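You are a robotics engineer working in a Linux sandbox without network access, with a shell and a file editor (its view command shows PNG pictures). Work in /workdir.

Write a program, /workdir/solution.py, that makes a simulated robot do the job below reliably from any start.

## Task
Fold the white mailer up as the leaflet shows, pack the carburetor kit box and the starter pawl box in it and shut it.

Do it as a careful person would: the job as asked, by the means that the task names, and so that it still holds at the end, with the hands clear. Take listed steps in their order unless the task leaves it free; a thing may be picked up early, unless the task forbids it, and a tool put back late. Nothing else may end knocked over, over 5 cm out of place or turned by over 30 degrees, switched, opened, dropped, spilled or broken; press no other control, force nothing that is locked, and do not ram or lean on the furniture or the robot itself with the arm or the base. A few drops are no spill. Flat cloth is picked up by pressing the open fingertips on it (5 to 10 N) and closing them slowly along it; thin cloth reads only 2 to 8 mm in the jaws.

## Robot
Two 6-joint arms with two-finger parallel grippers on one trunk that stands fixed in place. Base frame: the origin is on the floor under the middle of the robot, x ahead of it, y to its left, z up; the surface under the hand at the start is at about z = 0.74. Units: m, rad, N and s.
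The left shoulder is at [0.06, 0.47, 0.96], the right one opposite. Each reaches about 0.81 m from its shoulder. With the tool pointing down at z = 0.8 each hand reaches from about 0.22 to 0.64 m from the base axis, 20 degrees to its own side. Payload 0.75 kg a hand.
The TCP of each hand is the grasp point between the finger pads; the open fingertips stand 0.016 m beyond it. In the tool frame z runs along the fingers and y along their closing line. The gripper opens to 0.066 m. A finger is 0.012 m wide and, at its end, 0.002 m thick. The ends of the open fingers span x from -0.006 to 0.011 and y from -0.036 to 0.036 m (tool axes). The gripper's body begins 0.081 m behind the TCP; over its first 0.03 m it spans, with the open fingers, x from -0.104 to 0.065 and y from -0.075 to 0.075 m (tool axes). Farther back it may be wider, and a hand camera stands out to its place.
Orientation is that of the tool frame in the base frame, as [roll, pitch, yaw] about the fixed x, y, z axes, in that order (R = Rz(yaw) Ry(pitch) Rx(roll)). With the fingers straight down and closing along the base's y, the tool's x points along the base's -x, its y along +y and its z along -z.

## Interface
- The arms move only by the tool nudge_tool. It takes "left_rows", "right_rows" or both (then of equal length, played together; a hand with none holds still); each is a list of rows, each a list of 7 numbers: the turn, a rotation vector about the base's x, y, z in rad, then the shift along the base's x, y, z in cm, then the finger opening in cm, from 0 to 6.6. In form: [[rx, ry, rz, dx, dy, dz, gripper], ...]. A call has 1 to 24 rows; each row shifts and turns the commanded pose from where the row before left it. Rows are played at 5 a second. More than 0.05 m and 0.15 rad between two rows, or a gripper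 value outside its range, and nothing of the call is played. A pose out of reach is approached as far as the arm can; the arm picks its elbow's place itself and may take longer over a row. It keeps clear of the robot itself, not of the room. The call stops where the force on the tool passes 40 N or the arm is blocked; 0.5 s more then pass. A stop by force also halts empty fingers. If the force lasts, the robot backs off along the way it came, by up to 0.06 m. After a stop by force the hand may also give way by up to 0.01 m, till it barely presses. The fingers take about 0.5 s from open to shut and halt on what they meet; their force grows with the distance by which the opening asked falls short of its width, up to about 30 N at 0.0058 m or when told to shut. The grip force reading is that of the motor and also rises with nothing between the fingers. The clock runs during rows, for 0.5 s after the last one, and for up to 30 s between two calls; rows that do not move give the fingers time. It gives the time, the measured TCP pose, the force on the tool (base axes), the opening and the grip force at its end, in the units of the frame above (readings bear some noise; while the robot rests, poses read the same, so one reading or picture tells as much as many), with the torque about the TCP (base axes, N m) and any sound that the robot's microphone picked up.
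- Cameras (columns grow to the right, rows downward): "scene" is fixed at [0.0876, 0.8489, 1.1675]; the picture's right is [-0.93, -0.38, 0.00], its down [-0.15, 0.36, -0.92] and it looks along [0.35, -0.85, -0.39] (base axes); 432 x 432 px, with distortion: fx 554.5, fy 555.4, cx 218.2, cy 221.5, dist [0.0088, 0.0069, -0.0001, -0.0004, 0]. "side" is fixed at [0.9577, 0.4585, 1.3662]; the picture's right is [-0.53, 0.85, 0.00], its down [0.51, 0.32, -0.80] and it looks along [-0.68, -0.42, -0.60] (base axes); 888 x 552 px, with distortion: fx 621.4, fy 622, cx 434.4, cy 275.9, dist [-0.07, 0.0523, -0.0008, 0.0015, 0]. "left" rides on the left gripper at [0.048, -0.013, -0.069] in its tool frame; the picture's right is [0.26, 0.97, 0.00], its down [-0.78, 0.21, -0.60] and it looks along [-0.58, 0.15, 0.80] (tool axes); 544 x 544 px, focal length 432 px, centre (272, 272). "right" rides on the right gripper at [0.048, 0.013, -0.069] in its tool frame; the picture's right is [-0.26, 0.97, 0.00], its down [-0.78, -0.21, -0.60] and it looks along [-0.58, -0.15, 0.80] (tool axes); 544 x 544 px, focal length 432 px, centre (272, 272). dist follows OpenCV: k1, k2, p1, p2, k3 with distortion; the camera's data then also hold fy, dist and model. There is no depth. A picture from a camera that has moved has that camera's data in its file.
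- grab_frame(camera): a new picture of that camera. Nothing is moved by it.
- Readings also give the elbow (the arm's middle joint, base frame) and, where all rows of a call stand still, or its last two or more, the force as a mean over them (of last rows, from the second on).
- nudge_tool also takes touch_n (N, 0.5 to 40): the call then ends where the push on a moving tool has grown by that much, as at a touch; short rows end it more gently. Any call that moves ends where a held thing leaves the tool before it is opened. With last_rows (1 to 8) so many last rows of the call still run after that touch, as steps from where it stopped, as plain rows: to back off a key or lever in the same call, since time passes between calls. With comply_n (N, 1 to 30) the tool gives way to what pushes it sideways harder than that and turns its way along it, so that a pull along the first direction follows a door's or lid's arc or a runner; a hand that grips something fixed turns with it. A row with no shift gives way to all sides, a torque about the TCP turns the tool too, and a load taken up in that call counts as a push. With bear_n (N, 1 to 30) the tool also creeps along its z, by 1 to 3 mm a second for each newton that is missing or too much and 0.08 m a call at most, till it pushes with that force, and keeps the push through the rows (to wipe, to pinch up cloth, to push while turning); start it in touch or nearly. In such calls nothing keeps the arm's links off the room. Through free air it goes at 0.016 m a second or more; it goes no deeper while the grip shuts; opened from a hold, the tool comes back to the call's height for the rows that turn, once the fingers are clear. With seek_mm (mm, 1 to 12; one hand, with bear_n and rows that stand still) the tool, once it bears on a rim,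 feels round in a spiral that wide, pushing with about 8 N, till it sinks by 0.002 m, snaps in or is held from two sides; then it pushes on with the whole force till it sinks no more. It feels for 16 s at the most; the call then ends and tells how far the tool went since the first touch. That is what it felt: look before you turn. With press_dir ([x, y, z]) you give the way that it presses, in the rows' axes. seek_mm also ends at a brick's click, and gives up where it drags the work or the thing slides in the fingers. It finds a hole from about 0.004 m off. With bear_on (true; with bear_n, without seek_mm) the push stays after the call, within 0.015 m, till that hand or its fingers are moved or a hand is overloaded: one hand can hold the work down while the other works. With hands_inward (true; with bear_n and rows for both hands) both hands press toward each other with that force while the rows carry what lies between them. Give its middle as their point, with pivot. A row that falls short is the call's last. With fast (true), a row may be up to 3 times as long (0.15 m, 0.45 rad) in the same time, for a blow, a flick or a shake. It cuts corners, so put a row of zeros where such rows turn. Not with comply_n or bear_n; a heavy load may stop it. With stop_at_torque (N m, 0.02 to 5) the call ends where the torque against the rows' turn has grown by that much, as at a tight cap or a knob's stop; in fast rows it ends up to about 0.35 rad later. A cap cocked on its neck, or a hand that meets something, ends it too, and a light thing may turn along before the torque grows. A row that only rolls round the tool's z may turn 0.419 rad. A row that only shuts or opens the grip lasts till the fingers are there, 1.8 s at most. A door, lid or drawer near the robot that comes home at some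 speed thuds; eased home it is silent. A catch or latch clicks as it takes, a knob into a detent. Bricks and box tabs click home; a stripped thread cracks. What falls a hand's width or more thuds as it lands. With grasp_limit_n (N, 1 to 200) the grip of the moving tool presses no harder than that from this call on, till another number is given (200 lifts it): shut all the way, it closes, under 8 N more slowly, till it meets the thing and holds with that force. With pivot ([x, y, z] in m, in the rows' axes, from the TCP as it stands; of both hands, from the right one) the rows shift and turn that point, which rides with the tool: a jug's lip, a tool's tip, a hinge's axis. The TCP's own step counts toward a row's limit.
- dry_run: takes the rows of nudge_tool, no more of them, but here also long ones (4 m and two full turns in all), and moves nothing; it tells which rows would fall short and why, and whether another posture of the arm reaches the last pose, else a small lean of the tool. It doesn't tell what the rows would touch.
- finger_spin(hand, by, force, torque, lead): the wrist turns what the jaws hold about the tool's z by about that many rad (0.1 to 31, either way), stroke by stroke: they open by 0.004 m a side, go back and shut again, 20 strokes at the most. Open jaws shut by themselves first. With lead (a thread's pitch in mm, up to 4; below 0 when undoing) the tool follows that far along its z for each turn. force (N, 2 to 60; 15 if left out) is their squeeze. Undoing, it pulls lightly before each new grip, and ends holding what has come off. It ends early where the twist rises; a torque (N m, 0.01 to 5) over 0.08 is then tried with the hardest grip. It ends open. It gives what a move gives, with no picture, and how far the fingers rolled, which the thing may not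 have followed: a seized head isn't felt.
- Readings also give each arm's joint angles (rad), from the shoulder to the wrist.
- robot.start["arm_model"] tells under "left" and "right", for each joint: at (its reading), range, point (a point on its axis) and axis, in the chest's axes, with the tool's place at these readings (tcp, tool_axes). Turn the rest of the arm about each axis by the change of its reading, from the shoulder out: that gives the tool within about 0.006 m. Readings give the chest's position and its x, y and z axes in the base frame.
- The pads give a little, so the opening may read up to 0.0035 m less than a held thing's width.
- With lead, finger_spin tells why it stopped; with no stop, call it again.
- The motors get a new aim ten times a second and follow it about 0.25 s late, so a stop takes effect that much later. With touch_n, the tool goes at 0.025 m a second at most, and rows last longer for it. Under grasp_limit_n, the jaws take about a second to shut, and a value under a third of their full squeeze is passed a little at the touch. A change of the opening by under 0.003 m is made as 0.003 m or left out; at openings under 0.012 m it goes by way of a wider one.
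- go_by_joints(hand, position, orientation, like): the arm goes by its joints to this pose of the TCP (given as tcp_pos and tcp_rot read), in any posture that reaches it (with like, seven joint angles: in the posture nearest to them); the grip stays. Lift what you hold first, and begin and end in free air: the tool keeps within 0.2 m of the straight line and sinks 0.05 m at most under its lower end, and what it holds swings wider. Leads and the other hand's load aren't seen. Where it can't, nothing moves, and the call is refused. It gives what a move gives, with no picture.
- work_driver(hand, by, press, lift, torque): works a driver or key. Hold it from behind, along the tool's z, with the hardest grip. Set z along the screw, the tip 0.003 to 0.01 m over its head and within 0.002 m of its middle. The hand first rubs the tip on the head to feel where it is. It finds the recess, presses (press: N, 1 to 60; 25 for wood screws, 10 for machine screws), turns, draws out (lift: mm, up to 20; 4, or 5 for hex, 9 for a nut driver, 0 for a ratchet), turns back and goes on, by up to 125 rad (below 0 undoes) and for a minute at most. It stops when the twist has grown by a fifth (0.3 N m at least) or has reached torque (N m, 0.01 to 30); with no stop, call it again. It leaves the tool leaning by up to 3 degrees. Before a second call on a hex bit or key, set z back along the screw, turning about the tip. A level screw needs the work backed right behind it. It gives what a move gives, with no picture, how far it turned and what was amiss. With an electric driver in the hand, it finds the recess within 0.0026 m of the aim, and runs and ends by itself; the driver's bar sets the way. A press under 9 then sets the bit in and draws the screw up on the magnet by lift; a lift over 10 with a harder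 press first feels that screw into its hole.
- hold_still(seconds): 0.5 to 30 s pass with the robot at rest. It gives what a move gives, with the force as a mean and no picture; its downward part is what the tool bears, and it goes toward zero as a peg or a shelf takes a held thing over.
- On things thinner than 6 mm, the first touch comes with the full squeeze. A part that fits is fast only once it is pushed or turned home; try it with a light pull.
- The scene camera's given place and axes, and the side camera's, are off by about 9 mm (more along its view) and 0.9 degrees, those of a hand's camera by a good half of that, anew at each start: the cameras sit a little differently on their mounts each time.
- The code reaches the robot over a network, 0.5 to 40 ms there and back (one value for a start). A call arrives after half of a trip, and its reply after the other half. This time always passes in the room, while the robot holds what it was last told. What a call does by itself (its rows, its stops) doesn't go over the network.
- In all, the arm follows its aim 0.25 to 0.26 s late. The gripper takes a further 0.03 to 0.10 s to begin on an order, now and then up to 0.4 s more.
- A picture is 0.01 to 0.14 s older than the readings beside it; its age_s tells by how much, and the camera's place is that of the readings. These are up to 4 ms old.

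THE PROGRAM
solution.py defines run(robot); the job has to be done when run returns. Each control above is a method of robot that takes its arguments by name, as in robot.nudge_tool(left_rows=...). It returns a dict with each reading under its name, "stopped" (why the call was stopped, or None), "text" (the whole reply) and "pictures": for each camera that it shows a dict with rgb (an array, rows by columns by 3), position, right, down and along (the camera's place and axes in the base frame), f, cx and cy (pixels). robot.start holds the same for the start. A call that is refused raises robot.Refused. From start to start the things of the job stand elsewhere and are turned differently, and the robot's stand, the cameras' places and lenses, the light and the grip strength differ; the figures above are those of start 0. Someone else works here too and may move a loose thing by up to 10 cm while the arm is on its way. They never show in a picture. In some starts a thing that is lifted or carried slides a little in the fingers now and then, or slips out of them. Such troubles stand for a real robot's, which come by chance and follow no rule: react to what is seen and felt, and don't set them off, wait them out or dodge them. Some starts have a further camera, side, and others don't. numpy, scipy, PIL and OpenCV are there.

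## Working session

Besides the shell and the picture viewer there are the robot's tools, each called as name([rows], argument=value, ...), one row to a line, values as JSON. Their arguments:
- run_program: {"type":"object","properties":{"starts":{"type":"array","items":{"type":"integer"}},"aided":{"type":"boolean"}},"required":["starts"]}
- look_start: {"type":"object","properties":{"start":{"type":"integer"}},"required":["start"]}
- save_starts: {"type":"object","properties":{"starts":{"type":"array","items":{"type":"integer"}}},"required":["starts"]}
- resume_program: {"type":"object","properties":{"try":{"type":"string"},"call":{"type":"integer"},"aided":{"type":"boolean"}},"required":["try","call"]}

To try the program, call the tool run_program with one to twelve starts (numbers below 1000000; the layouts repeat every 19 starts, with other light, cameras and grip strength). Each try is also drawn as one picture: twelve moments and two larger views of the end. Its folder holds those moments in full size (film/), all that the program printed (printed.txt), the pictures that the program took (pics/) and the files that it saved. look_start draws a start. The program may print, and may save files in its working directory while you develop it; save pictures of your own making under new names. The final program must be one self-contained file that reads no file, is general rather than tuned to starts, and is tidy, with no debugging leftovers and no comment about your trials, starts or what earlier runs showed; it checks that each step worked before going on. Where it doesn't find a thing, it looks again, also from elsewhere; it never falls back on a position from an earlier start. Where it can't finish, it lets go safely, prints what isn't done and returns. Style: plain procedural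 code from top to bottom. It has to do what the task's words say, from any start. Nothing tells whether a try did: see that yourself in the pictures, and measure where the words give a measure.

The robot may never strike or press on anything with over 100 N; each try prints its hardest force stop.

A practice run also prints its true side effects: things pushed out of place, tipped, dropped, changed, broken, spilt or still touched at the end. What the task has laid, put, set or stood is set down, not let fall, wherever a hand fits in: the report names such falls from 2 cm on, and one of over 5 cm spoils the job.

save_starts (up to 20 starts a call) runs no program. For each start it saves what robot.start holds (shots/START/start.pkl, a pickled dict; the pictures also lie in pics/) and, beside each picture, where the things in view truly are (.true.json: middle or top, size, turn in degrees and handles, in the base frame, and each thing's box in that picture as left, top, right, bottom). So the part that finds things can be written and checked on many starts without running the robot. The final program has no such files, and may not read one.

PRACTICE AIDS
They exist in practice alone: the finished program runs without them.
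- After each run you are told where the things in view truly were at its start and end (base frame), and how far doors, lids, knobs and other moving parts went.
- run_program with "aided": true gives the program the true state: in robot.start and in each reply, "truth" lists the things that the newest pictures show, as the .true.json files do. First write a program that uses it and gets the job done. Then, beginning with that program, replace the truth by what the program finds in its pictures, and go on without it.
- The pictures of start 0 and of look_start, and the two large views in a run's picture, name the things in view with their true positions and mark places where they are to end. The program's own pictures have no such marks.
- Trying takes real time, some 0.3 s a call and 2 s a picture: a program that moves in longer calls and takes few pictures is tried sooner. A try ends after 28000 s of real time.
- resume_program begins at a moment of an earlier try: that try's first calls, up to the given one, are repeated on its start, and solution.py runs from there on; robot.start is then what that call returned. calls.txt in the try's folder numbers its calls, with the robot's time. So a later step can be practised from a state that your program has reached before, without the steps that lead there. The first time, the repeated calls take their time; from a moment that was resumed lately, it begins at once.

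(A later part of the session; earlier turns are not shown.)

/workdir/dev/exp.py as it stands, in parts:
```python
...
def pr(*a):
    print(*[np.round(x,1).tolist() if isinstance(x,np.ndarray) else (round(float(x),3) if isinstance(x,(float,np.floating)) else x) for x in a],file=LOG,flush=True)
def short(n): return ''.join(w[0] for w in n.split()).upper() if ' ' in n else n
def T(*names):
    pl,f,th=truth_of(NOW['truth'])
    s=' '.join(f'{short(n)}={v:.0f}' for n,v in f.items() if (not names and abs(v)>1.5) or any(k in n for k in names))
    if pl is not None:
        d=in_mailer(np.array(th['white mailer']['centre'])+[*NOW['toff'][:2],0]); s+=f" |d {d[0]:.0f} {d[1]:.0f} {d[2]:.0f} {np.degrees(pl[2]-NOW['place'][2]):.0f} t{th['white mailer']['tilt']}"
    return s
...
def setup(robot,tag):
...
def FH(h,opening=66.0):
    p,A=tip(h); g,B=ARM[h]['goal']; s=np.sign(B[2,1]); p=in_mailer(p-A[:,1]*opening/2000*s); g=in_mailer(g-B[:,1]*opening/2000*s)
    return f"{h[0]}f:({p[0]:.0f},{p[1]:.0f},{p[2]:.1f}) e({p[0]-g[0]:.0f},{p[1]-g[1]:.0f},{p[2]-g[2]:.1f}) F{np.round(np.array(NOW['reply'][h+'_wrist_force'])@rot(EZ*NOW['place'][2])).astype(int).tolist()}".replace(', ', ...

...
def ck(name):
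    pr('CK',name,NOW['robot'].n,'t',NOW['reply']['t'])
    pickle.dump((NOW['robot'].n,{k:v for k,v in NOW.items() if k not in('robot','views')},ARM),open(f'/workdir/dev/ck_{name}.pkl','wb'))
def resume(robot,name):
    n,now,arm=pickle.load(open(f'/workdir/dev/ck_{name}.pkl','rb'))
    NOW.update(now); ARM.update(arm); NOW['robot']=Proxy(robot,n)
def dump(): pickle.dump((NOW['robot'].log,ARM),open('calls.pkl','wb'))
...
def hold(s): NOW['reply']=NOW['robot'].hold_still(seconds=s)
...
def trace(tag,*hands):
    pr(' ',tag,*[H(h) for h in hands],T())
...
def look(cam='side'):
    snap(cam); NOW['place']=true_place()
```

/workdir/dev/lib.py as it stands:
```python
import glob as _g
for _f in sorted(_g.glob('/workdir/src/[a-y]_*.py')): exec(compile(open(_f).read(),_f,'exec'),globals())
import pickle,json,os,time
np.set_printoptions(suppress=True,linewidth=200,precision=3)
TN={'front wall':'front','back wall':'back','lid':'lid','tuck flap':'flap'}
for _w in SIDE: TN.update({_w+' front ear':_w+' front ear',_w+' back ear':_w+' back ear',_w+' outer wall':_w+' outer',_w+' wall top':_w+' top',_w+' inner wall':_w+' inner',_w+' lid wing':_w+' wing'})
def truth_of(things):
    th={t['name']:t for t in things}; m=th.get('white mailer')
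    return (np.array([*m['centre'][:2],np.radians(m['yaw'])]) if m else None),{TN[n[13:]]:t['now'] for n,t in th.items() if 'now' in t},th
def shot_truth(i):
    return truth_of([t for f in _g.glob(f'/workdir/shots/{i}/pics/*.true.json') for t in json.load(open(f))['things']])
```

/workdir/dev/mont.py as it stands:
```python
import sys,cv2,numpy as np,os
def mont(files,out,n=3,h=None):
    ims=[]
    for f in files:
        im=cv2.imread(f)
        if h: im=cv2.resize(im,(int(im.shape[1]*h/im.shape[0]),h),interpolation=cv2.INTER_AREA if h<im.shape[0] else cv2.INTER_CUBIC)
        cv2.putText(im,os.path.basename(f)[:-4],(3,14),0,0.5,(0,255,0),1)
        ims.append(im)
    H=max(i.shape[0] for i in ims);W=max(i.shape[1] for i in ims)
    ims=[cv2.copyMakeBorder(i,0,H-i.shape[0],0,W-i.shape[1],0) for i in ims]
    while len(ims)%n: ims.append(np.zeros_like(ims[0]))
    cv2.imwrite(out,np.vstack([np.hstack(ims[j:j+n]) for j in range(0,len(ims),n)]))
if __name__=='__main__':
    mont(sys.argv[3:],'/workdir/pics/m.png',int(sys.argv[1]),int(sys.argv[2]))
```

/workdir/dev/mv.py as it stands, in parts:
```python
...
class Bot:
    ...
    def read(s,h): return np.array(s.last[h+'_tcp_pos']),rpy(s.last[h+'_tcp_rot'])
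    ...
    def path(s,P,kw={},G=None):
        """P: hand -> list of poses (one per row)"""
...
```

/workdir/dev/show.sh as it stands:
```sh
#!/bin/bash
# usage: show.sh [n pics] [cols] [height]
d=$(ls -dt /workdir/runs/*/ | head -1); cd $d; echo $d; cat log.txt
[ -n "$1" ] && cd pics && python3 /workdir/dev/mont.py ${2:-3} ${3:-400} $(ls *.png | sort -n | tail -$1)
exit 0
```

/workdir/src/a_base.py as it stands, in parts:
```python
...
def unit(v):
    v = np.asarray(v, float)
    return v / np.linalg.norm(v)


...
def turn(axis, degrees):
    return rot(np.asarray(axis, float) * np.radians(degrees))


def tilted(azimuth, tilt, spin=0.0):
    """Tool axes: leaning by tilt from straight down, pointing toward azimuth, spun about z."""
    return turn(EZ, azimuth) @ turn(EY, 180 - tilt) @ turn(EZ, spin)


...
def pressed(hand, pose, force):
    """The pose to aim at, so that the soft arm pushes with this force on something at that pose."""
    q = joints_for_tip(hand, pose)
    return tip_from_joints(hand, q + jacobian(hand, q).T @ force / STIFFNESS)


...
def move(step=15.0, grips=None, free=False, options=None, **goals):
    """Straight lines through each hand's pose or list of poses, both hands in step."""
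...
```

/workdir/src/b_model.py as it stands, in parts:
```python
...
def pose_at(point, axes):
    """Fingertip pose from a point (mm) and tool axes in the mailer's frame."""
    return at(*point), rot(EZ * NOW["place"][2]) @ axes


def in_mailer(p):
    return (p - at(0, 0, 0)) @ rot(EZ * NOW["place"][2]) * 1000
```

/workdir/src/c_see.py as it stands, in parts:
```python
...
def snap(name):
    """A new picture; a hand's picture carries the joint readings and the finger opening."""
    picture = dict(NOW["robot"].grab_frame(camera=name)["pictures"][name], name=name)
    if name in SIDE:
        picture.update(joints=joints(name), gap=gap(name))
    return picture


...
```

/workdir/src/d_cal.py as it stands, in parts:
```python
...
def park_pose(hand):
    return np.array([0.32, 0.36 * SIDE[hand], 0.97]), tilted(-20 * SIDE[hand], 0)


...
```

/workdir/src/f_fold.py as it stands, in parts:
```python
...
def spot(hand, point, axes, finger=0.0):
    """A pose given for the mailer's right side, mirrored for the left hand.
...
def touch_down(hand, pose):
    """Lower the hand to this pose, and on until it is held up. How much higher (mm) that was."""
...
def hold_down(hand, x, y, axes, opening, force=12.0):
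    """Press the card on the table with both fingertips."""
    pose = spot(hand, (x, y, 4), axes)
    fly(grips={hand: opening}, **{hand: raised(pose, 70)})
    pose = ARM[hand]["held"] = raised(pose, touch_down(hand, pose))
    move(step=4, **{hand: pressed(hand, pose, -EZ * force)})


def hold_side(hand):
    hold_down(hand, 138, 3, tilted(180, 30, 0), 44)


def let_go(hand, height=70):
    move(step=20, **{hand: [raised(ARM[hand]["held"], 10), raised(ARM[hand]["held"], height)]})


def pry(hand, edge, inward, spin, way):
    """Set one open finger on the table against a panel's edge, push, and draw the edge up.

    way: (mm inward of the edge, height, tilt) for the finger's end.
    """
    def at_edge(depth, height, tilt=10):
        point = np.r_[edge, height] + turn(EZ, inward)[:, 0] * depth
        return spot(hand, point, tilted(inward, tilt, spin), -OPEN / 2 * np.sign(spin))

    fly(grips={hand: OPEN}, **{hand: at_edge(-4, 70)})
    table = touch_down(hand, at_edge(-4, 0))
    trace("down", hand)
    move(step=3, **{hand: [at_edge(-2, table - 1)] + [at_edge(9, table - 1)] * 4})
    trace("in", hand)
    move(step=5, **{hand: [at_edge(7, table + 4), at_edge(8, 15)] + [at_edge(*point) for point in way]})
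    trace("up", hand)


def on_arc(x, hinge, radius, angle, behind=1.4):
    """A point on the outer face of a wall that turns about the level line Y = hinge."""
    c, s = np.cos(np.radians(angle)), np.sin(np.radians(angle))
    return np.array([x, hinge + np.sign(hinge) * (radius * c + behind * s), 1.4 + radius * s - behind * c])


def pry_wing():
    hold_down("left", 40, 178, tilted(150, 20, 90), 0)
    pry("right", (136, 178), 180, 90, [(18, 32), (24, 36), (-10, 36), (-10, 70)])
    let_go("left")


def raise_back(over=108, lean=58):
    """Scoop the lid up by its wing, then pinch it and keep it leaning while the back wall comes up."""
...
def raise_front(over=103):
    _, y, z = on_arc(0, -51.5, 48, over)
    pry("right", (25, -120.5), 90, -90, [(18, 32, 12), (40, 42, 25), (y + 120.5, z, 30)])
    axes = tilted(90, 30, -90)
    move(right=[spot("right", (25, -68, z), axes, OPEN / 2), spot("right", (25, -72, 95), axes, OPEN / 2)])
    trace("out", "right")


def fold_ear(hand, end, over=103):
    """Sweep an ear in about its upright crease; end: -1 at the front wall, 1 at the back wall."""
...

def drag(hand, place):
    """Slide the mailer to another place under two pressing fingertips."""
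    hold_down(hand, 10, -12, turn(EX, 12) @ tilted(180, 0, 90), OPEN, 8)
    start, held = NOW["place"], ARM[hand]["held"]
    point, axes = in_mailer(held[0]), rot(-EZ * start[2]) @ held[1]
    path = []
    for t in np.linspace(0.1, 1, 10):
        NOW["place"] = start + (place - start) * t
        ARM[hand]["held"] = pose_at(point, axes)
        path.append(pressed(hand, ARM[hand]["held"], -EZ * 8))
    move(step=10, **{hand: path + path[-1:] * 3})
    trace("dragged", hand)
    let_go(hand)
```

```bash
cd /workdir; cat > solution.py <<'E'
import sys
sys.path.insert(0,'/workdir/dev')
from exp import *
def run(robot):
    resume(robot,'w0')
    hand='right'; edge=(136,178); inward=180; spin=90
    def at_edge(depth, height, tilt=10):
        point = np.r_[edge, height] + turn(EZ, inward)[:, 0] * depth
        return spot(hand, point, tilted(inward, tilt, spin), -OPEN / 2 * np.sign(spin))
    def s(tag):
        pr(tag,FH('right'),[ (t['name'][-8:],t['now']) for t in NOW['truth'] if 'right lid wing' in t['name']],T('lid'))
    for push in (9,16):
        fly(grips={hand: OPEN}, **{hand: at_edge(-4, 70)})
        table = touch_down(hand, at_edge(-4, 0)); pr(table); s('down')
        move(step=3, **{hand: [at_edge(-2, table - 1)] + [at_edge(push, table - 1)] * 4}); s('in')
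        for z in np.arange(3,31,3):
            move(step=5, **{hand: [at_edge(push-2+59-np.sqrt(59**2-z*z), z)]}); s(z)
        move(right=[at_edge(-10,35),at_edge(-10,70)]); s('out')
E
```

```text
(no output)
```

resume_program(try="019_start15", call=58, aided=true)

```text
start 15: the program ran to its end; ended at 127 s after 34 calls; force stops 0; side effects: parts mailer lid is still touched; picture: runs/020_start15/film.png
truly, at the start (base frame, m): white mailer middle [0.347, -0.027, 0.741], turned -86.0 degrees; carburetor kit box middle [0.329, 0.338, 0.749], turned 42.0 degrees; white mailer inside top [0.351, -0.026, 0.743], turned -86.0 degrees; starter pawl box middle [0.292, -0.367, 0.75], turned -39.0 degrees; white mailer right wall top middle [0.358, -0.187, 0.741], turned to -0.0 degrees (shut 90.0, open 0.0); white mailer right outer wall middle [0.356, -0.149, 0.741], turned to -0.0 degrees (shut 90.0, open 0.0); white mailer right inner wall middle [0.361, -0.224, 0.741], turned to -0.0 degrees (shut 90.0, open 0.0); white mailer right back ear middle [0.439, -0.128, 0.741], turned to 0.0 degrees (shut 90.0, open 0.0); white mailer right front ear middle [0.27, -0.14, 0.741], turned to -0.0 degrees (shut 90.0, open 0.0); white mailer right lid wing middle [0.523, -0.117, 0.741], turned to 0.0 degrees (shut 90.0, open 0.0); white mailer left wall top middle [0.335, 0.134, 0.741], turned to -0.0 degrees (shut 90.0, open 0.0); white mailer left inner wall middle [0.333, 0.171, 0.741], turned to -0.0 degrees (shut 90.0, open 0.0); white mailer left outer wall middle [0.338, 0.096, 0.741], turned to -0.0 degrees (shut 90.0, open 0.0); white mailer back wall middle [0.433, -0.02, 0.741], turned to -0.0 degrees (shut 90.0, open 0.0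); white mailer left front ear middle [0.255, 0.075, 0.741], turned to -0.0 degrees (shut 90.0, open 0.0); white mailer front wall middle [0.261, -0.033, 0.741], turned to 0.0 degrees (shut 90.0, open 0.0)
truly, at the end (base frame, m): white mailer middle [0.326, -0.007, 0.742], turned -87.0 degrees; carburetor kit box middle [0.329, 0.338, 0.749], turned 42.0 degrees; white mailer inside top [0.33, -0.006, 0.743], turned -87.0 degrees; starter pawl box middle [0.292, -0.367, 0.75], turned -39.0 degrees; white mailer lid middle [0.496, 0.004, 0.741], turned to 0.0 degrees (shut 90.0, open 0.0); white mailer left lid wing middle [0.489, 0.106, 0.741], turned to 0.0 degrees (shut 90.0, open 0.0); white mailer tuck flap middle [0.577, 0.009, 0.741], turned to 0.0 degrees (shut 90.0, open 0.0); white mailer right lid wing middle [0.502, -0.098, 0.746], turned to 10.4 degrees (shut 90.0, open 0.0); white mailer back wall middle [0.412, -0.001, 0.742], turned to -0.0 degrees (shut 90.0, open 0.0); white mailer left back ear middle [0.404, 0.106, 0.742], turned to 0.0 degrees (shut 90.0, open 0.0); white mailer right back ear middle [0.417, -0.109, 0.742], turned to 0.0 degrees (shut 90.0, open 0.0); white mailer left outer wall middle [0.319, 0.116, 0.742], turned to 0.0 degrees (shut 90.0, open 0.0); white mailer right outer wall middle [0.334, -0.129, 0.742], turned to 0.0 degrees (shut 90.0, open 0.0); white mailer right wall top middle [0.336, -0.167, 0.742], turned to -0.0 degrees (shut 90.0, open 0.0); white mailer left wall top middle [0.316, 0.154, 0.742], turned to -0.0 degrees (shut 90.0, open 0.0); white mailer right inner wall middle [0.338, -0.204, 0.742], turned to -0.0 degrees (shut 90.0, open 0.0)
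truly, parts that move: white mailer right wall top turns from 90 (shut) to 0 (open) degrees: -0 at the start, -0 to -0 on the way, -0 at the end; white mailer right outer wall turns from 90 (shut) to 0 (open) degrees: -0 at the start, -0 to -0 on the way, 0 at the end; white mailer right inner wall turns from 90 (shut) to 0 (open) degrees: -0 at the start, -0 to -0 on the way, -0 at the end; white mailer right back ear turns from 90 (shut) to 0 (open) degrees: 0 at the start, 0 to 0 on the way, 0 at the end; white mailer right front ear turns from 90 (shut) to 0 (open) degrees: -0 at the start, -0 to -0 on the way, 0 at the end; white mailer right lid wing turns from 90 (shut) to 0 (open) degrees: 0 at the start, 0 to 29.4 on the way, 10.4 at the end; white mailer left wall top turns from 90 (shut) to 0 (open) degrees: -0 at the start, -0 to -0 on the way, -0 at the end; white mailer left inner wall turns from 90 (shut) to 0 (open) degrees: -0 at the start, -0 to -0 on the way, 0 at the end
```

```bash
cd /workdir; dev/show.sh
```

```text
/workdir/runs/020_start15/
-0.47
down rf:(141,176,-0.4) e(1,-2,3.1) F[2,-4,11] [('lid wing', 0.0)] lid=0 |d -0 -1 2 0 t0
in rf:(136,182,-0.5) e(9,4,1.0) F[12,-12,6] [('lid wing', 0.0)] lid=0 |d -0 -1 2 0 t0
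3 rf:(137,182,2.6) e(8,4,-0.4) F[-5,10,-5] [('lid wing', 2.6)] lid=0 |d -0 -1 2 0 t0
6 rf:(135,183,9.3) e(6,5,3.3) F[-6,11,-3] [('lid wing', 0.5)] lid=0 |d -0 -1 2 0 t0
9 rf:(130,181,13.7) e(2,3,4.7) F[0,0,-4] [('lid wing', 0.5)] lid=0 |d -0 -1 2 0 t0
12 rf:(128,179,14.4) e(0,1,2.4) F[-1,2,-4] [('lid wing', 0.5)] lid=0 |d -0 -1 2 0 t0
15 rf:(127,179,17.2) e(0,1,2.2) F[1,0,-4] [('lid wing', 0.5)] lid=0 |d -0 -1 2 0 t0
18 rf:(125,180,21.1) e(-1,2,3.1) F[0,0,-4] [('lid wing', 0.5)] lid=0 |d -0 -1 2 0 t0
21 rf:(125,180,23.4) e(-0,2,2.4) F[2,0,-4] [('lid wing', 0.5)] lid=0 |d -0 -1 2 0 t0
24 rf:(124,179,26.1) e(-0,1,2.1) F[-1,2,-4] [('lid wing', 0.5)] lid=0 |d -0 -1 2 0 t0
27 rf:(122,179,29.1) e(-1,1,2.1) F[1,-1,-3] [('lid wing', 0.5)] lid=0 |d -0 -1 2 0 t0
30 rf:(119,179,33.0) e(-2,1,3.0) F[1,-1,-3] [('lid wing', 0.5)] lid=0 |d -0 -1 2 0 t0
out rf:(148,179,72.4) e(2,1,2.4) F[-1,1,-4] [('lid wing', 0.5)] lid=0 |d -0 -1 2 0 t0
-0.346
down rf:(141,178,-0.2) e(1,-0,3.3) F[7,-10,6] [('lid wing', 0.5)] lid=0 |d -0 -1 2 0 t0
in rf:(134,184,-0.2) e(14,6,1.2) F[12,-11,4] [('lid wing', 0.5)] lid=0 |d 1 -0 2 1 t0
3 rf:(134,184,3.6) e(12,6,0.6) F[-5,12,-4] [('lid wing', 4.1)] lid=0 |d 1 -0 2 1 t0
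6 rf:(134,183,4.8) e(13,5,-1.2) F[2,1,-4] [('lid wing', 5.1)] lid=0 |d 1 -0 2 1 t0
9 rf:(134,183,7.4) e(13,5,-1.6) F[3,0,-6] [('lid wing', 7.7)] lid=0 |d 1 -0 2 1 t0
12 rf:(134,184,10.1) e(13,6,-1.9) F[2,2,-5] [('lid wing', 10.2)] lid=0 |d 1 -0 2 1 t0
15 rf:(133,184,13.8) e(13,6,-1.2) F[5,-2,-4] [('lid wing', 13.8)] lid=0 |d 1 -0 2 1 t0
18 rf:(132,184,15.3) e(13,6,-2.7) F[4,-1,-5] [('lid wing', 15.2)] lid=0 |d 1 -0 2 1 t0
21 rf:(132,184,17.5) e(13,6,-3.5) F[5,0,-5] [('lid wing', 17.4)] lid=0 |d 1 -0 2 1 t0
24 rf:(130,184,21.4) e(14,6,-2.6) F[6,-1,-4] [('lid wing', 21.6)] lid=0 |d 2 -0 2 1 t0
27 rf:(129,184,25.2) e(13,6,-1.8) F[4,0,-4] [('lid wing', 25.3)] lid=0 |d 2 -0 2 1 t0
30 rf:(127,184,29.0) e(13,6,-1.0) F[5,0,-3] [('lid wing', 29.4)] lid=0 |d 2 -0 2 1 t0
out rf:(148,182,72.1) e(2,4,2.1) F[-1,1,-4] [('lid wing', 10.4)] lid=0 |d 2 -0 2 1 t0
```

```bash
cd /workdir; python3 - <<'E'
s=open('src/f_fold.py').read()
a=s.index('def pry(');b=s.index('def on_arc')
s=s[:a]+'''def pry(hand, edge, inward, spin, radius, heights, force=4.5):
    """Set one open finger on the table against a panel's edge, push, and draw the edge up on its arc."""
    axes, way = tilted(inward, 10, spin), turn(EZ, inward)[:, 0]

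    def at_edge(depth, height):
        return spot(hand, np.r_[edge, height] + way * depth, axes, -OPEN / 2 * np.sign(spin))

    def pushing(height):
        pose = at_edge(radius - np.sqrt(radius ** 2 - height ** 2), height)
        return pressed(hand, pose, unit(at_edge(1, 0)[0] - at_edge(0, 0)[0]) * force)

    fly(grips={hand: OPEN}, **{hand: at_edge(-5, 70)})
    table = touch_down(hand, at_edge(-5, 0))
    trace("down", hand)
    move(step=3, **{hand: [at_edge(-3, table - 1)] + [pushing(table - 1)] * 4})
    trace("in", hand)
    move(step=2.5, **{hand: [pushing(height) for height in heights]})
    trace("up", hand)
    return at_edge


'''+s[b:]
s=s.replace('''    pry("right", (136, 178), 180, 90, [(18, 32), (24, 36), (-10, 36), (-10, 70)])
''','''    at_edge = pry("right", (136, 178), 180, 90, 59, (10, 20, 30, 38))
    move(right=[at_edge(-10, 40), at_edge(-10, 70)])
''')
s=s.replace('''    pry("right", (25, -120.5), 90, -90, [(18, 32, 12), (40, 42, 25), (y + 120.5, z, 30)])
    axes = tilted(90, 30, -90)
''','''    at_edge = pry("right", (25, -120.5), 90, -90, 69, (10, 20, 30, 38))
    axes = tilted(90, 30, -90)
    move(step=7, right=[spot("right", (25, -85, 40), tilted(90, 25, -90), OPEN / 2), spot("right", (25, y, z), axes, OPEN / 2)])
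    trace("over", "right")
''')
a=s.index('def drag')
s=s[:a]+'''def drag(hand, place):
    """Slide the mailer to another place under two pressing fingertips."""
    hold_down(hand, 10, -12, turn(EX, 12) @ tilted(180, 0, 90), OPEN, 8)
    start, held = NOW["place"], ARM[hand]["held"]
    point, axes = in_mailer(held[0]), rot(-EZ * start[2]) @ held[1]
    pull = unit(np.r_[place[:2] - start[:2], 0]) * 4
    path = []
    for t in np.linspace(0.1, 1, 10):
        NOW["place"] = start + (place - start) * t
        ARM[hand]["held"] = pose_at(point, axes)
        path.append(pressed(hand, ARM[hand]["held"], pull - EZ * 8))
    move(step=10, **{hand: path + path[-1:] * 3})
    trace("dragged", hand)
    let_go(hand)
'''
open('src/f_fold.py','w').write(s)
E
cat > solution.py <<'E'
import sys
sys.path.insert(0,'/workdir/dev')
from exp import *
def run(robot):
    setup(robot,'15')
    look('scene')
    drag('left',np.array([0.31,0,-np.pi/2])); snap('side'); trace('dragged'); look()
    pry_wing(); look(); trace('wing')
    ck('wing')
    raise_back()
    hold(3); look(); trace('rest')
    fly(right=park_pose('right'))
    ck('back')
    drag('left',np.array([0.385,0,-np.pi/2])); snap('side'); trace('dragged'); look()
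    hold_side('left'); look(); trace('hold','left')
    ck('hold')
    raise_front(); look(); trace('front')
    ck('front')
    fold_ear('right',-1); look(); trace('ear')
    fold_ear('right',1); look(); trace('ear')
    ck('ears')
    dump()
E
```

```text
(no output)
```

run_program(starts=[15], aided=true)

```text
start 15: the program ran to its end; ended at 157 s after 89 calls; force stops 0; side effects: parts mailer left side is still touched; picture: runs/021_start15/film.png
truly, at the start (base frame, m): white mailer middle [0.347, -0.027, 0.741], turned -86.0 degrees; carburetor kit box middle [0.329, 0.338, 0.749], turned 42.0 degrees; white mailer inside top [0.351, -0.026, 0.743], turned -86.0 degrees; starter pawl box middle [0.292, -0.367, 0.75], turned -39.0 degrees; white mailer right wall top middle [0.358, -0.187, 0.741], turned to -0.0 degrees (shut 90.0, open 0.0); white mailer right outer wall middle [0.356, -0.149, 0.741], turned to -0.0 degrees (shut 90.0, open 0.0); white mailer right inner wall middle [0.361, -0.224, 0.741], turned to -0.0 degrees (shut 90.0, open 0.0); white mailer right back ear middle [0.439, -0.128, 0.741], turned to 0.0 degrees (shut 90.0, open 0.0); white mailer right front ear middle [0.27, -0.14, 0.741], turned to -0.0 degrees (shut 90.0, open 0.0); white mailer right lid wing middle [0.523, -0.117, 0.741], turned to 0.0 degrees (shut 90.0, open 0.0); white mailer left wall top middle [0.335, 0.134, 0.741], turned to -0.0 degrees (shut 90.0, open 0.0); white mailer left inner wall middle [0.333, 0.171, 0.741], turned to -0.0 degrees (shut 90.0, open 0.0); white mailer left outer wall middle [0.338, 0.096, 0.741], turned to -0.0 degrees (shut 90.0, open 0.0); white mailer back wall middle [0.433, -0.02, 0.741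], turned to -0.0 degrees (shut 90.0, open 0.0); white mailer left front ear middle [0.255, 0.075, 0.741], turned to -0.0 degrees (shut 90.0, open 0.0); white mailer front wall middle [0.261, -0.033, 0.741], turned to 0.0 degrees (shut 90.0, open 0.0)
truly, at the end (base frame, m): white mailer middle [0.378, -0.002, 0.742], turned -89.0 degrees; carburetor kit box middle [0.329, 0.338, 0.749], turned 42.0 degrees; white mailer inside top [0.382, -0.002, 0.743], turned -89.0 degrees; starter pawl box middle [0.292, -0.367, 0.75], turned -39.0 degrees; white mailer left wall top middle [0.374, 0.159, 0.741], turned to 0.2 degrees (shut 90.0, open 0.0); white mailer left outer wall middle [0.375, 0.121, 0.741], turned to -0.0 degrees (shut 90.0, open 0.0); white mailer left inner wall middle [0.373, 0.196, 0.742], turned to -0.0 degrees (shut 90.0, open 0.0); white mailer left back ear middle [0.46, 0.107, 0.742], turned to 0.0 degrees (shut 90.0, open 0.0); white mailer right wall top middle [0.381, -0.163, 0.742], turned to 0.0 degrees (shut 90.0, open 0.0); white mailer right outer wall middle [0.38, -0.125, 0.742], turned to -0.0 degrees (shut 90.0, open 0.0); white mailer left front ear middle [0.291, 0.104, 0.742], turned to 0.0 degrees (shut 90.0, open 0.0); white mailer right inner wall middle [0.382, -0.2, 0.742], turned to -0.0 degrees (shut 90.0, open 0.0); white mailer right back ear middle [0.465, -0.108, 0.742], turned to 0.0 degrees (shut 90.0, open 0.0); white mailer right front ear middle [0.296, -0.112, 0.742], turned to 0.0 degrees (shut 90.0, open 0.0); white mailer back wall middle [0.464, 0.0, 0.741], turned to -0.0 degrees (shut 90.0, open 0.0); white mailer front wall middle [0.292, -0.004, 0.742], turned to 0.0 degrees (shut 90.0, open 0.0)
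truly, parts that move: white mailer right wall top turns from 90 (shut) to 0 (open) degrees: -0 at the start, -0 to -0 on the way, 0 at the end; white mailer right outer wall turns from 90 (shut) to 0 (open) degrees: -0 at the start, -0 to -0 on the way, -0 at the end; white mailer right inner wall turns from 90 (shut) to 0 (open) degrees: -0 at the start, -0 to -0 on the way, -0 at the end; white mailer right back ear turns from 90 (shut) to 0 (open) degrees: 0 at the start, 0 to 0 on the way, 0 at the end; white mailer right front ear turns from 90 (shut) to 0 (open) degrees: -0 at the start, -0 to -0 on the way, 0 at the end; white mailer right lid wing turns from 90 (shut) to 0 (open) degrees: 0 at the start, 0 to 0 on the way, 0 at the end; white mailer left wall top turns from 90 (shut) to 0 (open) degrees: -0 at the start, -0 to 0.2 on the way, 0.2 at the end; white mailer left inner wall turns from 90 (shut) to 0 (open) degrees: -0 at the start, -0 to -0 on the way, -0 at the end
```

```bash
cd /workdir; dev/show.sh 6 3 400
```

```text
/workdir/runs/021_start15/
  dragged l:(-13,-16,4.8) e(6,7,14) F[7,4,4]  |d 2 2 1 1 t0
  dragged  |d 2 2 1 1 t0
  down r:(108,180,5.3) e(-0,2,6) F[9,-12,8]  |d 0 1 2 0 t0
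  in r:(89,173,8.9) e(1,4,2) F[5,-4,3]  |d 0 1 2 0 t0
  up r:(75,169,47.6) e(1,-0,1) F[4,-3,-1]  |d 0 1 2 0 t0
  wing  |d 0 0 2 0 t0
CK wing 32 t 47.7
  under r:(43,187,58.2) e(-0,-1,-1) F[4,-9,3]  |d 3 1 2 0 t0
  lean r:(60,145,88.1) e(0,-0,1) F[-2,8,-5]  |d 2 1 2 0 t0
  ('pinch', 0.0) r:(61,117,107.0) e(1,0,2) F[-1,7,-5]  |d 2 1 2 0 t0
  over r:(61,59,114.0) e(1,1,2) F[-3,6,-4]  |d 2 1 2 0 t0
  out r:(151,103,142.9) e(1,-0,0) F[-2,6,-4]  |d 2 -0 2 0 t0
  rest  |d 0 0 2 0 t0
CK back 52 t 92.0
  dragged l:(-12,-9,3.7) e(11,-7,9) F[-5,-7,8]  |d -1 -16 1 1 t0
  dragged  |d -1 -16 1 1 t0
  hold l:(-137,3,5.6) e(9,8,12) F[5,5,9]  |d 0 0 2 0 t0
CK hold 69 t 116.7
  down r:(24,-93,6.4) e(-1,0,4) F[10,-5,9]  |d 0 0 2 0 t0
  in r:(27,-73,10.6) e(-3,1,3) F[4,-3,2]  |d 0 0 2 0 t0
  up r:(28,-62,47.7) e(-2,0,2) F[1,-1,-3]  |d -1 0 2 0 t0
  over r:(24,-13,67.1) e(-1,0,2) F[7,-4,2]  |d -1 0 2 0 t0
  out r:(23,-42,113.4) e(-2,1,2) F[0,0,-4]  |d -1 0 2 0 t0
  front  |d 0 0 2 0 t0
CK front 79 t 136.6
  ear r:(81,-17,28.5) e(-1,0,1) F[4,-2,3]  |d 0 0 2 0 t0
  out r:(147,-20,78.2) e(-1,-0,1) F[-3,4,-4]  |d 0 0 2 0 t0
  ear  |d 0 0 2 0 t0
  ear r:(82,18,28.1) e(1,0,0) F[4,-4,4]  |d 0 0 2 0 t0
  out r:(145,10,80.0) e(-0,3,2) F[-3,4,-5]  |d 0 0 2 0 t0
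  ear  |d 0 0 2 0 t0
CK ears 89 t 156.5
```

View /workdir/pics/m.png

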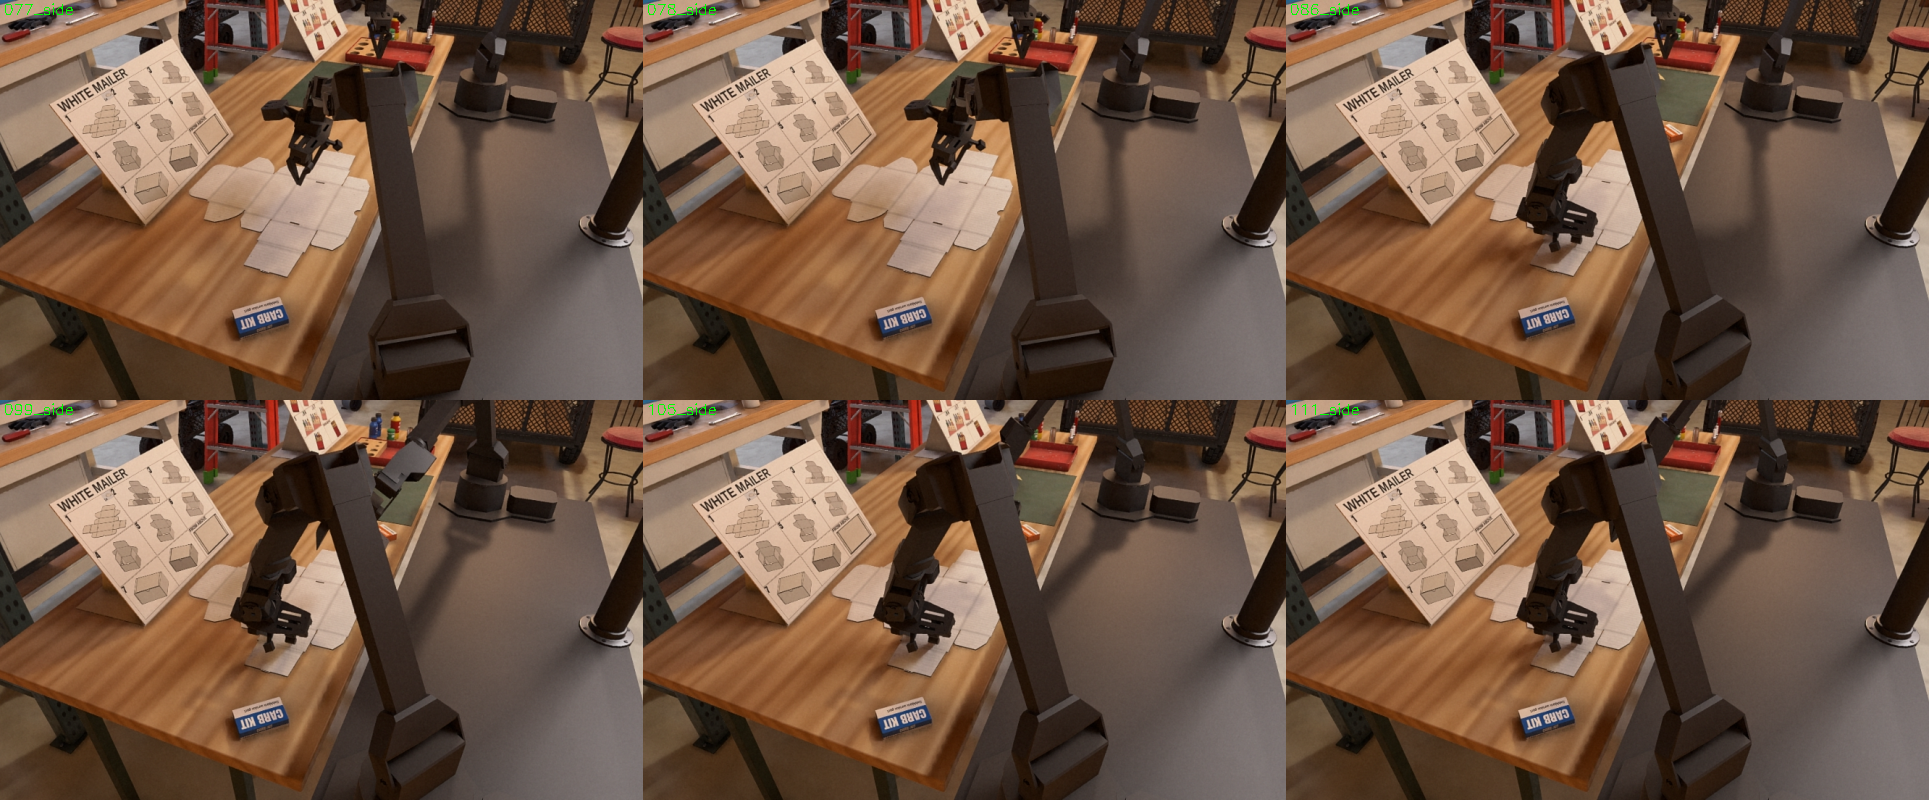

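```bash
cd /workdir; python3 - <<'E'
s=open('src/f_fold.py').read()
a=s.index('    def pushing(height)');b=s.index('    trace("up", hand)')
s=s[:a]+'''    fly(grips={hand: OPEN}, **{hand: at_edge(-5, 70)})
    table = touch_down(hand, at_edge(-5, 0))
    trace("down", hand)
    way = unit(at_edge(1, 0)[0] - at_edge(0, 0)[0])
    push = (pressed(hand, at_edge(0, 0), way * force)[0] - at_edge(0, 0)[0]) @ way * 1000
    move(step=3, **{hand: [at_edge(-3, table - 1)] + [at_edge(push, table - 1)] * 3})
    trace(("in", push), hand)
    move(step=2.5, **{hand: [at_edge(push - 1 + radius - np.sqrt(radius ** 2 - z * z), z) for z in heights]})
'''+s[b:]
s=s.replace('''    axes, way = tilted(inward, 10, spin), turn(EZ, inward)[:, 0]

    def at_edge(depth, height):
        return spot(hand, np.r_[edge, height] + way * depth, axes, -OPEN / 2 * np.sign(spin))
''','''    def at_edge(depth, height):
        point = np.r_[edge, height] + turn(EZ, inward)[:, 0] * depth
        return spot(hand, point, tilted(inward, 10, spin), -OPEN / 2 * np.sign(spin))
''')
open('src/f_fold.py','w').write(s)
s=open('solution.py').read()
s=s.replace("    pry_wing(); look(); trace('wing')\n","    pry_wing(); look(); trace('wing')\n    if truth_of(NOW['truth'])[1].get('right wing',0)<5: return\n")
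open('solution.py','w').write(s)
E
```

```text
(no output)
```

run_program(starts=[15], aided=true)

```text
start 15: the program ran to its end; ended at 155 s after 89 calls; force stops 0; side effects: parts mailer left side is still touched; picture: runs/022_start15/film.png
truly, at the start (base frame, m): white mailer middle [0.347, -0.027, 0.741], turned -86.0 degrees; carburetor kit box middle [0.329, 0.338, 0.749], turned 42.0 degrees; white mailer inside top [0.351, -0.026, 0.743], turned -86.0 degrees; starter pawl box middle [0.292, -0.367, 0.75], turned -39.0 degrees; white mailer right wall top middle [0.358, -0.187, 0.741], turned to -0.0 degrees (shut 90.0, open 0.0); white mailer right outer wall middle [0.356, -0.149, 0.741], turned to -0.0 degrees (shut 90.0, open 0.0); white mailer right inner wall middle [0.361, -0.224, 0.741], turned to -0.0 degrees (shut 90.0, open 0.0); white mailer right back ear middle [0.439, -0.128, 0.741], turned to 0.0 degrees (shut 90.0, open 0.0); white mailer right front ear middle [0.27, -0.14, 0.741], turned to -0.0 degrees (shut 90.0, open 0.0); white mailer right lid wing middle [0.523, -0.117, 0.741], turned to 0.0 degrees (shut 90.0, open 0.0); white mailer left wall top middle [0.335, 0.134, 0.741], turned to -0.0 degrees (shut 90.0, open 0.0); white mailer left inner wall middle [0.333, 0.171, 0.741], turned to -0.0 degrees (shut 90.0, open 0.0); white mailer left outer wall middle [0.338, 0.096, 0.741], turned to -0.0 degrees (shut 90.0, open 0.0); white mailer back wall middle [0.433, -0.02, 0.741], turned to -0.0 degrees (shut 90.0, open 0.0); white mailer left front ear middle [0.255, 0.075, 0.741], turned to -0.0 degrees (shut 90.0, open 0.0); white mailer front wall middle [0.261, -0.033, 0.741], turned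 to 0.0 degrees (shut 90.0, open 0.0)
truly, at the end (base frame, m): white mailer middle [0.386, 0.008, 0.742], turned -80.0 degrees; carburetor kit box middle [0.329, 0.338, 0.749], turned 42.0 degrees; white mailer inside top [0.39, 0.009, 0.743], turned -80.0 degrees; starter pawl box middle [0.292, -0.367, 0.75], turned -39.0 degrees; white mailer left wall top middle [0.357, 0.167, 0.741], turned to 0.2 degrees (shut 90.0, open 0.0); white mailer left outer wall middle [0.364, 0.129, 0.741], turned to -0.0 degrees (shut 90.0, open 0.0); white mailer left inner wall middle [0.35, 0.203, 0.742], turned to -0.0 degrees (shut 90.0, open 0.0); white mailer right wall top middle [0.415, -0.15, 0.742], turned to 0.0 degrees (shut 90.0, open 0.0); white mailer left back ear middle [0.449, 0.13, 0.742], turned to 1.4 degrees (shut 90.0, open 0.0); white mailer left front ear middle [0.283, 0.099, 0.742], turned to 1.3 degrees (shut 90.0, open 0.0); white mailer right outer wall middle [0.408, -0.113, 0.742], turned to -0.0 degrees (shut 90.0, open 0.0); white mailer right inner wall middle [0.422, -0.186, 0.742], turned to 0.0 degrees (shut 90.0, open 0.0); white mailer right back ear middle [0.488, -0.082, 0.742], turned to 0.0 degrees (shut 90.0, open 0.0); white mailer right front ear middle [0.322, -0.113, 0.742], turned to -0.0 degrees (shut 90.0, open 0.0); white mailer back wall middle [0.471, 0.024, 0.742], turned to -0.0 degrees (shut 90.0, open 0.0); white mailer front wall middle [0.302, -0.007, 0.742], turned to 0.8 degrees (shut 90.0, open 0.0)
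truly, parts that move: white mailer right wall top turns from 90 (shut) to 0 (open) degrees: -0 at the start, -0 to -0 on the way, 0 at the end; white mailer right outer wall turns from 90 (shut) to 0 (open) degrees: -0 at the start, -0 to -0 on the way, -0 at the end; white mailer right inner wall turns from 90 (shut) to 0 (open) degrees: -0 at the start, -0 to -0 on the way, 0 at the end; white mailer right back ear turns from 90 (shut) to 0 (open) degrees: 0 at the start, 0 to 0 on the way, 0 at the end; white mailer right front ear turns from 90 (shut) to 0 (open) degrees: -0 at the start, -0 to -0 on the way, -0 at the end; white mailer right lid wing turns from 90 (shut) to 0 (open) degrees: 0 at the start, 0 to 38.7 on the way, 28.5 at the end; white mailer left wall top turns from 90 (shut) to 0 (open) degrees: -0 at the start, -0 to 0.2 on the way, 0.2 at the end; white mailer left inner wall turns from 90 (shut) to 0 (open) degrees: -0 at the start, -0 to -0 on the way, -0 at the end
```

```bash
cd /workdir; dev/show.sh
```

```text
/workdir/runs/022_start15/
  dragged l:(-14,-16,4.6) e(5,6,14) F[6,4,4]  |d 3 3 1 1 t0
  dragged  |d 3 2 2 1 t0
  down r:(109,179,5.1) e(1,1,5) F[8,-13,10]  |d 0 0 2 0 t0
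  ('in', np.float64(15.313521154120767)) r:(101,183,4.7) e(13,5,1) F[14,-12,7]  |d 1 1 2 1 t0
  up r:(76,178,43.7) e(1,-0,-0) F[4,-5,2] RW=5 |d 1 1 2 2 t0
  wing RW=5 |d 0 0 2 0 t0
CK wing 32 t 47.7
  under r:(55,196,54.9) e(11,9,-4) F[7,-8,2] RW=39 lid=3 back=9 |d -9 10 2 8 t1
  lean r:(60,147,87.4) e(0,1,1) F[-3,7,-6] RW=29 |d -10 11 2 9 t0
  ('pinch', 0.0) r:(61,117,106.4) e(1,1,1) F[-3,7,-4] RW=29 |d -10 11 2 9 t0
  over r:(59,60,113.9) e(-1,2,2) F[-2,6,-5]  |d -10 11 2 9 t0
  out r:(150,103,142.4) e(1,0,-0) F[-2,6,-5]  |d -10 11 2 9 t0
  rest RW=29 |d 0 0 2 0 t0
CK back 52 t 91.9
  dragged l:(-12,-10,4.0) e(10,-7,9) F[-6,-7,8]  |d -9 -13 1 9 t0
  dragged RW=28 |d -9 -13 1 9 t0
  hold l:(-138,2,5.8) e(10,7,11) F[6,3,7]  |d 0 0 2 0 t0
CK hold 69 t 116.5
  down r:(26,-93,6.1) e(1,-0,4) F[3,-2,14]  |d -1 0 2 0 t0
  ('in', np.float64(12.827654069658367)) r:(21,-84,6.0) e(-4,-9,1) F[8,-10,7]  |d -2 3 2 1 t0
  up r:(24,-65,45.0) e(-1,0,1) F[0,0,-5]  |d -2 4 2 1 t0
  over r:(23,-12,67.3) e(-2,2,2) F[6,-5,2]  |d -2 4 2 1 t0
  out r:(24,-41,112.3) e(-1,2,1) F[0,0,-4]  |d -2 4 2 1 t0
  front  |d 0 0 2 0 t0
CK front 79 t 135.8
  ear r:(82,-17,28.0) e(1,1,0) F[3,-5,3]  |d 0 0 2 0 t0
  out r:(147,-20,78.1) e(0,-0,1) F[-1,4,-3]  |d 0 0 2 0 t0
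  ear  |d 0 0 2 0 t0
  ear r:(83,17,27.4) e(2,-0,-1) F[3,-5,2]  |d 0 0 2 0 t0
  out r:(147,8,80.8) e(1,1,3) F[-2,5,-4]  |d 0 0 2 0 t0
  ear  |d 0 0 2 0 t0
CK ears 89 t 155.1
```

```bash
cd /workdir; python3 - <<'E'
s=open('src/f_fold.py').read()
a=s.index('def pry(');b=s.index('def on_arc')
s=s[:a]+'''def pry(hand, edge, inward, spin, radius, heights, force=4.5):
    """Set one open finger on the table against a panel's edge, push, and draw the edge up.

    Each lift leaves the edge a little higher, so that the finger gets farther under it for the next.
    """
    def at_edge(depth, height):
        point = np.r_[edge, height] + turn(EZ, inward)[:, 0] * depth
        return spot(hand, point, tilted(inward, 15, spin), -OPEN / 2 * np.sign(spin))

    fly(grips={hand: OPEN}, **{hand: at_edge(-5, 70)})
    table = touch_down(hand, at_edge(-5, 0))
    way = unit(at_edge(1, 0)[0] - at_edge(0, 0)[0])
    push = (pressed(hand, at_edge(0, 0), way * force)[0] - at_edge(0, 0)[0]) @ way * 1000
    for height in heights:
        move(step=3, **{hand: [at_edge(-4, table - 2)] + [at_edge(push, table - 1.5)] * 3})
        trace(("in", round(push)), hand)
        move(step=2, **{hand: [at_edge(push + radius - np.sqrt(radius ** 2 - z * z), z)
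                               for z in np.linspace(0, height, 4)[1:]]})
        trace("up", hand)
        if height < heights[-1]:
            move(step=6, **{hand: [at_edge(-6, height), at_edge(-6, table - 2)]})
            trace("back", hand)
    return at_edge


'''+s[b:]
s=s.replace('59, (10, 20, 30, 38))','59, (9, 16, 38))').replace('69, (10, 20, 30, 38))','69, (9, 16, 38))')
open('src/f_fold.py','w').write(s)
s=open('dev/exp.py').read()
s=s.replace("s=' '.join(f'{short(n)}={v:.0f}' for n,v in f.items() if (not names and abs(v)>1.5)","s=' '.join(f'{short(n)}={v:.{int(abs(v)<6)}f}' for n,v in f.items() if (not names and abs(v)>0.5)")
open('dev/exp.py','w').write(s)
E
```

```text
(no output)
```

run_program(starts=[15], aided=true)

```text
start 15: the program ran to its end; ended at 62 s after 38 calls; force stops 0; side effects: none; picture: runs/023_start15/film.png
truly, at the start (base frame, m): white mailer middle [0.347, -0.027, 0.741], turned -86.0 degrees; carburetor kit box middle [0.329, 0.338, 0.749], turned 42.0 degrees; white mailer inside top [0.351, -0.026, 0.743], turned -86.0 degrees; starter pawl box middle [0.292, -0.367, 0.75], turned -39.0 degrees; white mailer right wall top middle [0.358, -0.187, 0.741], turned to -0.0 degrees (shut 90.0, open 0.0); white mailer right outer wall middle [0.356, -0.149, 0.741], turned to -0.0 degrees (shut 90.0, open 0.0); white mailer right inner wall middle [0.361, -0.224, 0.741], turned to -0.0 degrees (shut 90.0, open 0.0); white mailer right back ear middle [0.439, -0.128, 0.741], turned to 0.0 degrees (shut 90.0, open 0.0); white mailer right front ear middle [0.27, -0.14, 0.741], turned to -0.0 degrees (shut 90.0, open 0.0); white mailer right lid wing middle [0.523, -0.117, 0.741], turned to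 0.0 degrees (shut 90.0, open 0.0); white mailer left wall top middle [0.335, 0.134, 0.741], turned to -0.0 degrees (shut 90.0, open 0.0); white mailer left inner wall middle [0.333, 0.171, 0.741], turned to -0.0 degrees (shut 90.0, open 0.0); white mailer left outer wall middle [0.338, 0.096, 0.741], turned to -0.0 degrees (shut 90.0, open 0.0); white mailer back wall middle [0.433, -0.02, 0.741], turned to -0.0 degrees (shut 90.0, open 0.0); white mailer left front ear middle [0.255, 0.075, 0.741], turned to -0.0 degrees (shut 90.0, open 0.0); white mailer front wall middle [0.261, -0.033, 0.741], turned to 0.0 degrees (shut 90.0, open 0.0)
truly, at the end (base frame, m): white mailer middle [0.324, -0.007, 0.742], turned -86.0 degrees; carburetor kit box middle [0.329, 0.338, 0.749], turned 42.0 degrees; white mailer inside top [0.328, -0.007, 0.743], turned -86.0 degrees; starter pawl box middle [0.292, -0.367, 0.75], turned -39.0 degrees; white mailer right lid wing middle [0.5, -0.098, 0.742], turned to 0.0 degrees (shut 90.0, open 0.0); white mailer lid middle [0.494, 0.004, 0.741], turned to 0.0 degrees (shut 90.0, open 0.0); white mailer left lid wing middle [0.487, 0.106, 0.742], turned to 0.0 degrees (shut 90.0, open 0.0); white mailer tuck flap middle [0.575, 0.009, 0.742], turned to 0.0 degrees (shut 90.0, open 0.0); white mailer right back ear middle [0.415, -0.109, 0.742], turned to 0.0 degrees (shut 90.0, open 0.0); white mailer back wall middle [0.41, -0.001, 0.742], turned to -0.0 degrees (shut 90.0, open 0.0); white mailer left back ear middle [0.401, 0.106, 0.742], turned to 0.0 degrees (shut 90.0, open 0.0); white mailer right outer wall middle [0.332, -0.13, 0.742], turned to 0.0 degrees (shut 90.0, open 0.0); white mailer right wall top middle [0.334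, -0.167, 0.742], turned to -0.0 degrees (shut 90.0, open 0.0); white mailer right inner wall middle [0.337, -0.204, 0.742], turned to -0.0 degrees (shut 90.0, open 0.0); white mailer left outer wall middle [0.316, 0.116, 0.742], turned to 0.0 degrees (shut 90.0, open 0.0); white mailer left wall top middle [0.314, 0.154, 0.742], turned to -0.0 degrees (shut 90.0, open 0.0)
truly, parts that move: white mailer right wall top turns from 90 (shut) to 0 (open) degrees: -0 at the start, -0 to -0 on the way, -0 at the end; white mailer right outer wall turns from 90 (shut) to 0 (open) degrees: -0 at the start, -0 to -0 on the way, 0 at the end; white mailer right inner wall turns from 90 (shut) to 0 (open) degrees: -0 at the start, -0 to -0 on the way, -0 at the end; white mailer right back ear turns from 90 (shut) to 0 (open) degrees: 0 at the start, 0 to 0 on the way, 0 at the end; white mailer right front ear turns from 90 (shut) to 0 (open) degrees: -0 at the start, -0 to -0 on the way, 0 at the end; white mailer right lid wing turns from 90 (shut) to 0 (open) degrees: 0 at the start, 0 to 13.6 on the way, 0 at the end; white mailer left wall top turns from 90 (shut) to 0 (open) degrees: -0 at the start, -0 to -0 on the way, -0 at the end; white mailer left inner wall turns from 90 (shut) to 0 (open) degrees: -0 at the start, -0 to -0 on the way, -0 at the end
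```

```bash
cd /workdir; dev/show.sh
```

```text
/workdir/runs/023_start15/
  dragged l:(-13,-16,4.8) e(6,7,14) F[7,4,4]  |d 2 2 1 1 t0
  dragged  |d 2 2 1 1 t0
  ('in', 15) r:(103,186,7.8) e(13,8,1) F[13,-12,8]  |d 1 2 2 1 t0
  up r:(102,186,15.1) e(13,8,-2) F[3,4,-6] RW=7 |d 1 3 2 1 t0
  back r:(111,178,8.3) e(1,0,2) F[3,-4,9]  |d 1 3 2 1 t0
  ('in', 15) r:(102,185,8.1) e(13,7,1) F[13,-12,7]  |d 1 3 2 1 t0
  up r:(100,185,22.0) e(14,7,-3) F[5,1,-5] RW=14 |d 1 3 2 2 t0
  back r:(112,179,8.5) e(2,1,2) F[1,-3,6]  |d 1 3 2 2 t0
  ('in', 15) r:(101,185,7.8) e(12,7,1) F[11,-9,4]  |d 2 3 2 2 t0
  up r:(73,181,53.2) e(-2,3,7) F[1,-1,-3]  |d 3 5 2 3 t0
  wing  |d 0 0 2 0 t0
```

```bash
cd /workdir; cat > solution.py <<'E'
import sys
sys.path.insert(0,'/workdir/dev')
from exp import *
def run(robot):
    resume(robot,'back')
    fly(left=park_pose('left')); look(); trace('start')
    low=tilted(180,55,90)
    def u(x,z): return spot('right',(x,172,z),low,-33)
    fly(grips={'right':66},right=u(155,50)); move(right=u(155,8),free=True)
    move(right=u(115,8),step=5); snap('side'); trace('under','right')
    for z in (25,45,70,100):
        move(right=u(108,z),step=5); snap('side'); trace(z,'right')
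    move(right=u(108,8),step=8); snap('side'); trace('down','right')
    move(right=[u(160,8),u(160,60)]); snap('side'); trace('out','right')
E
```

```text
(no output)
```

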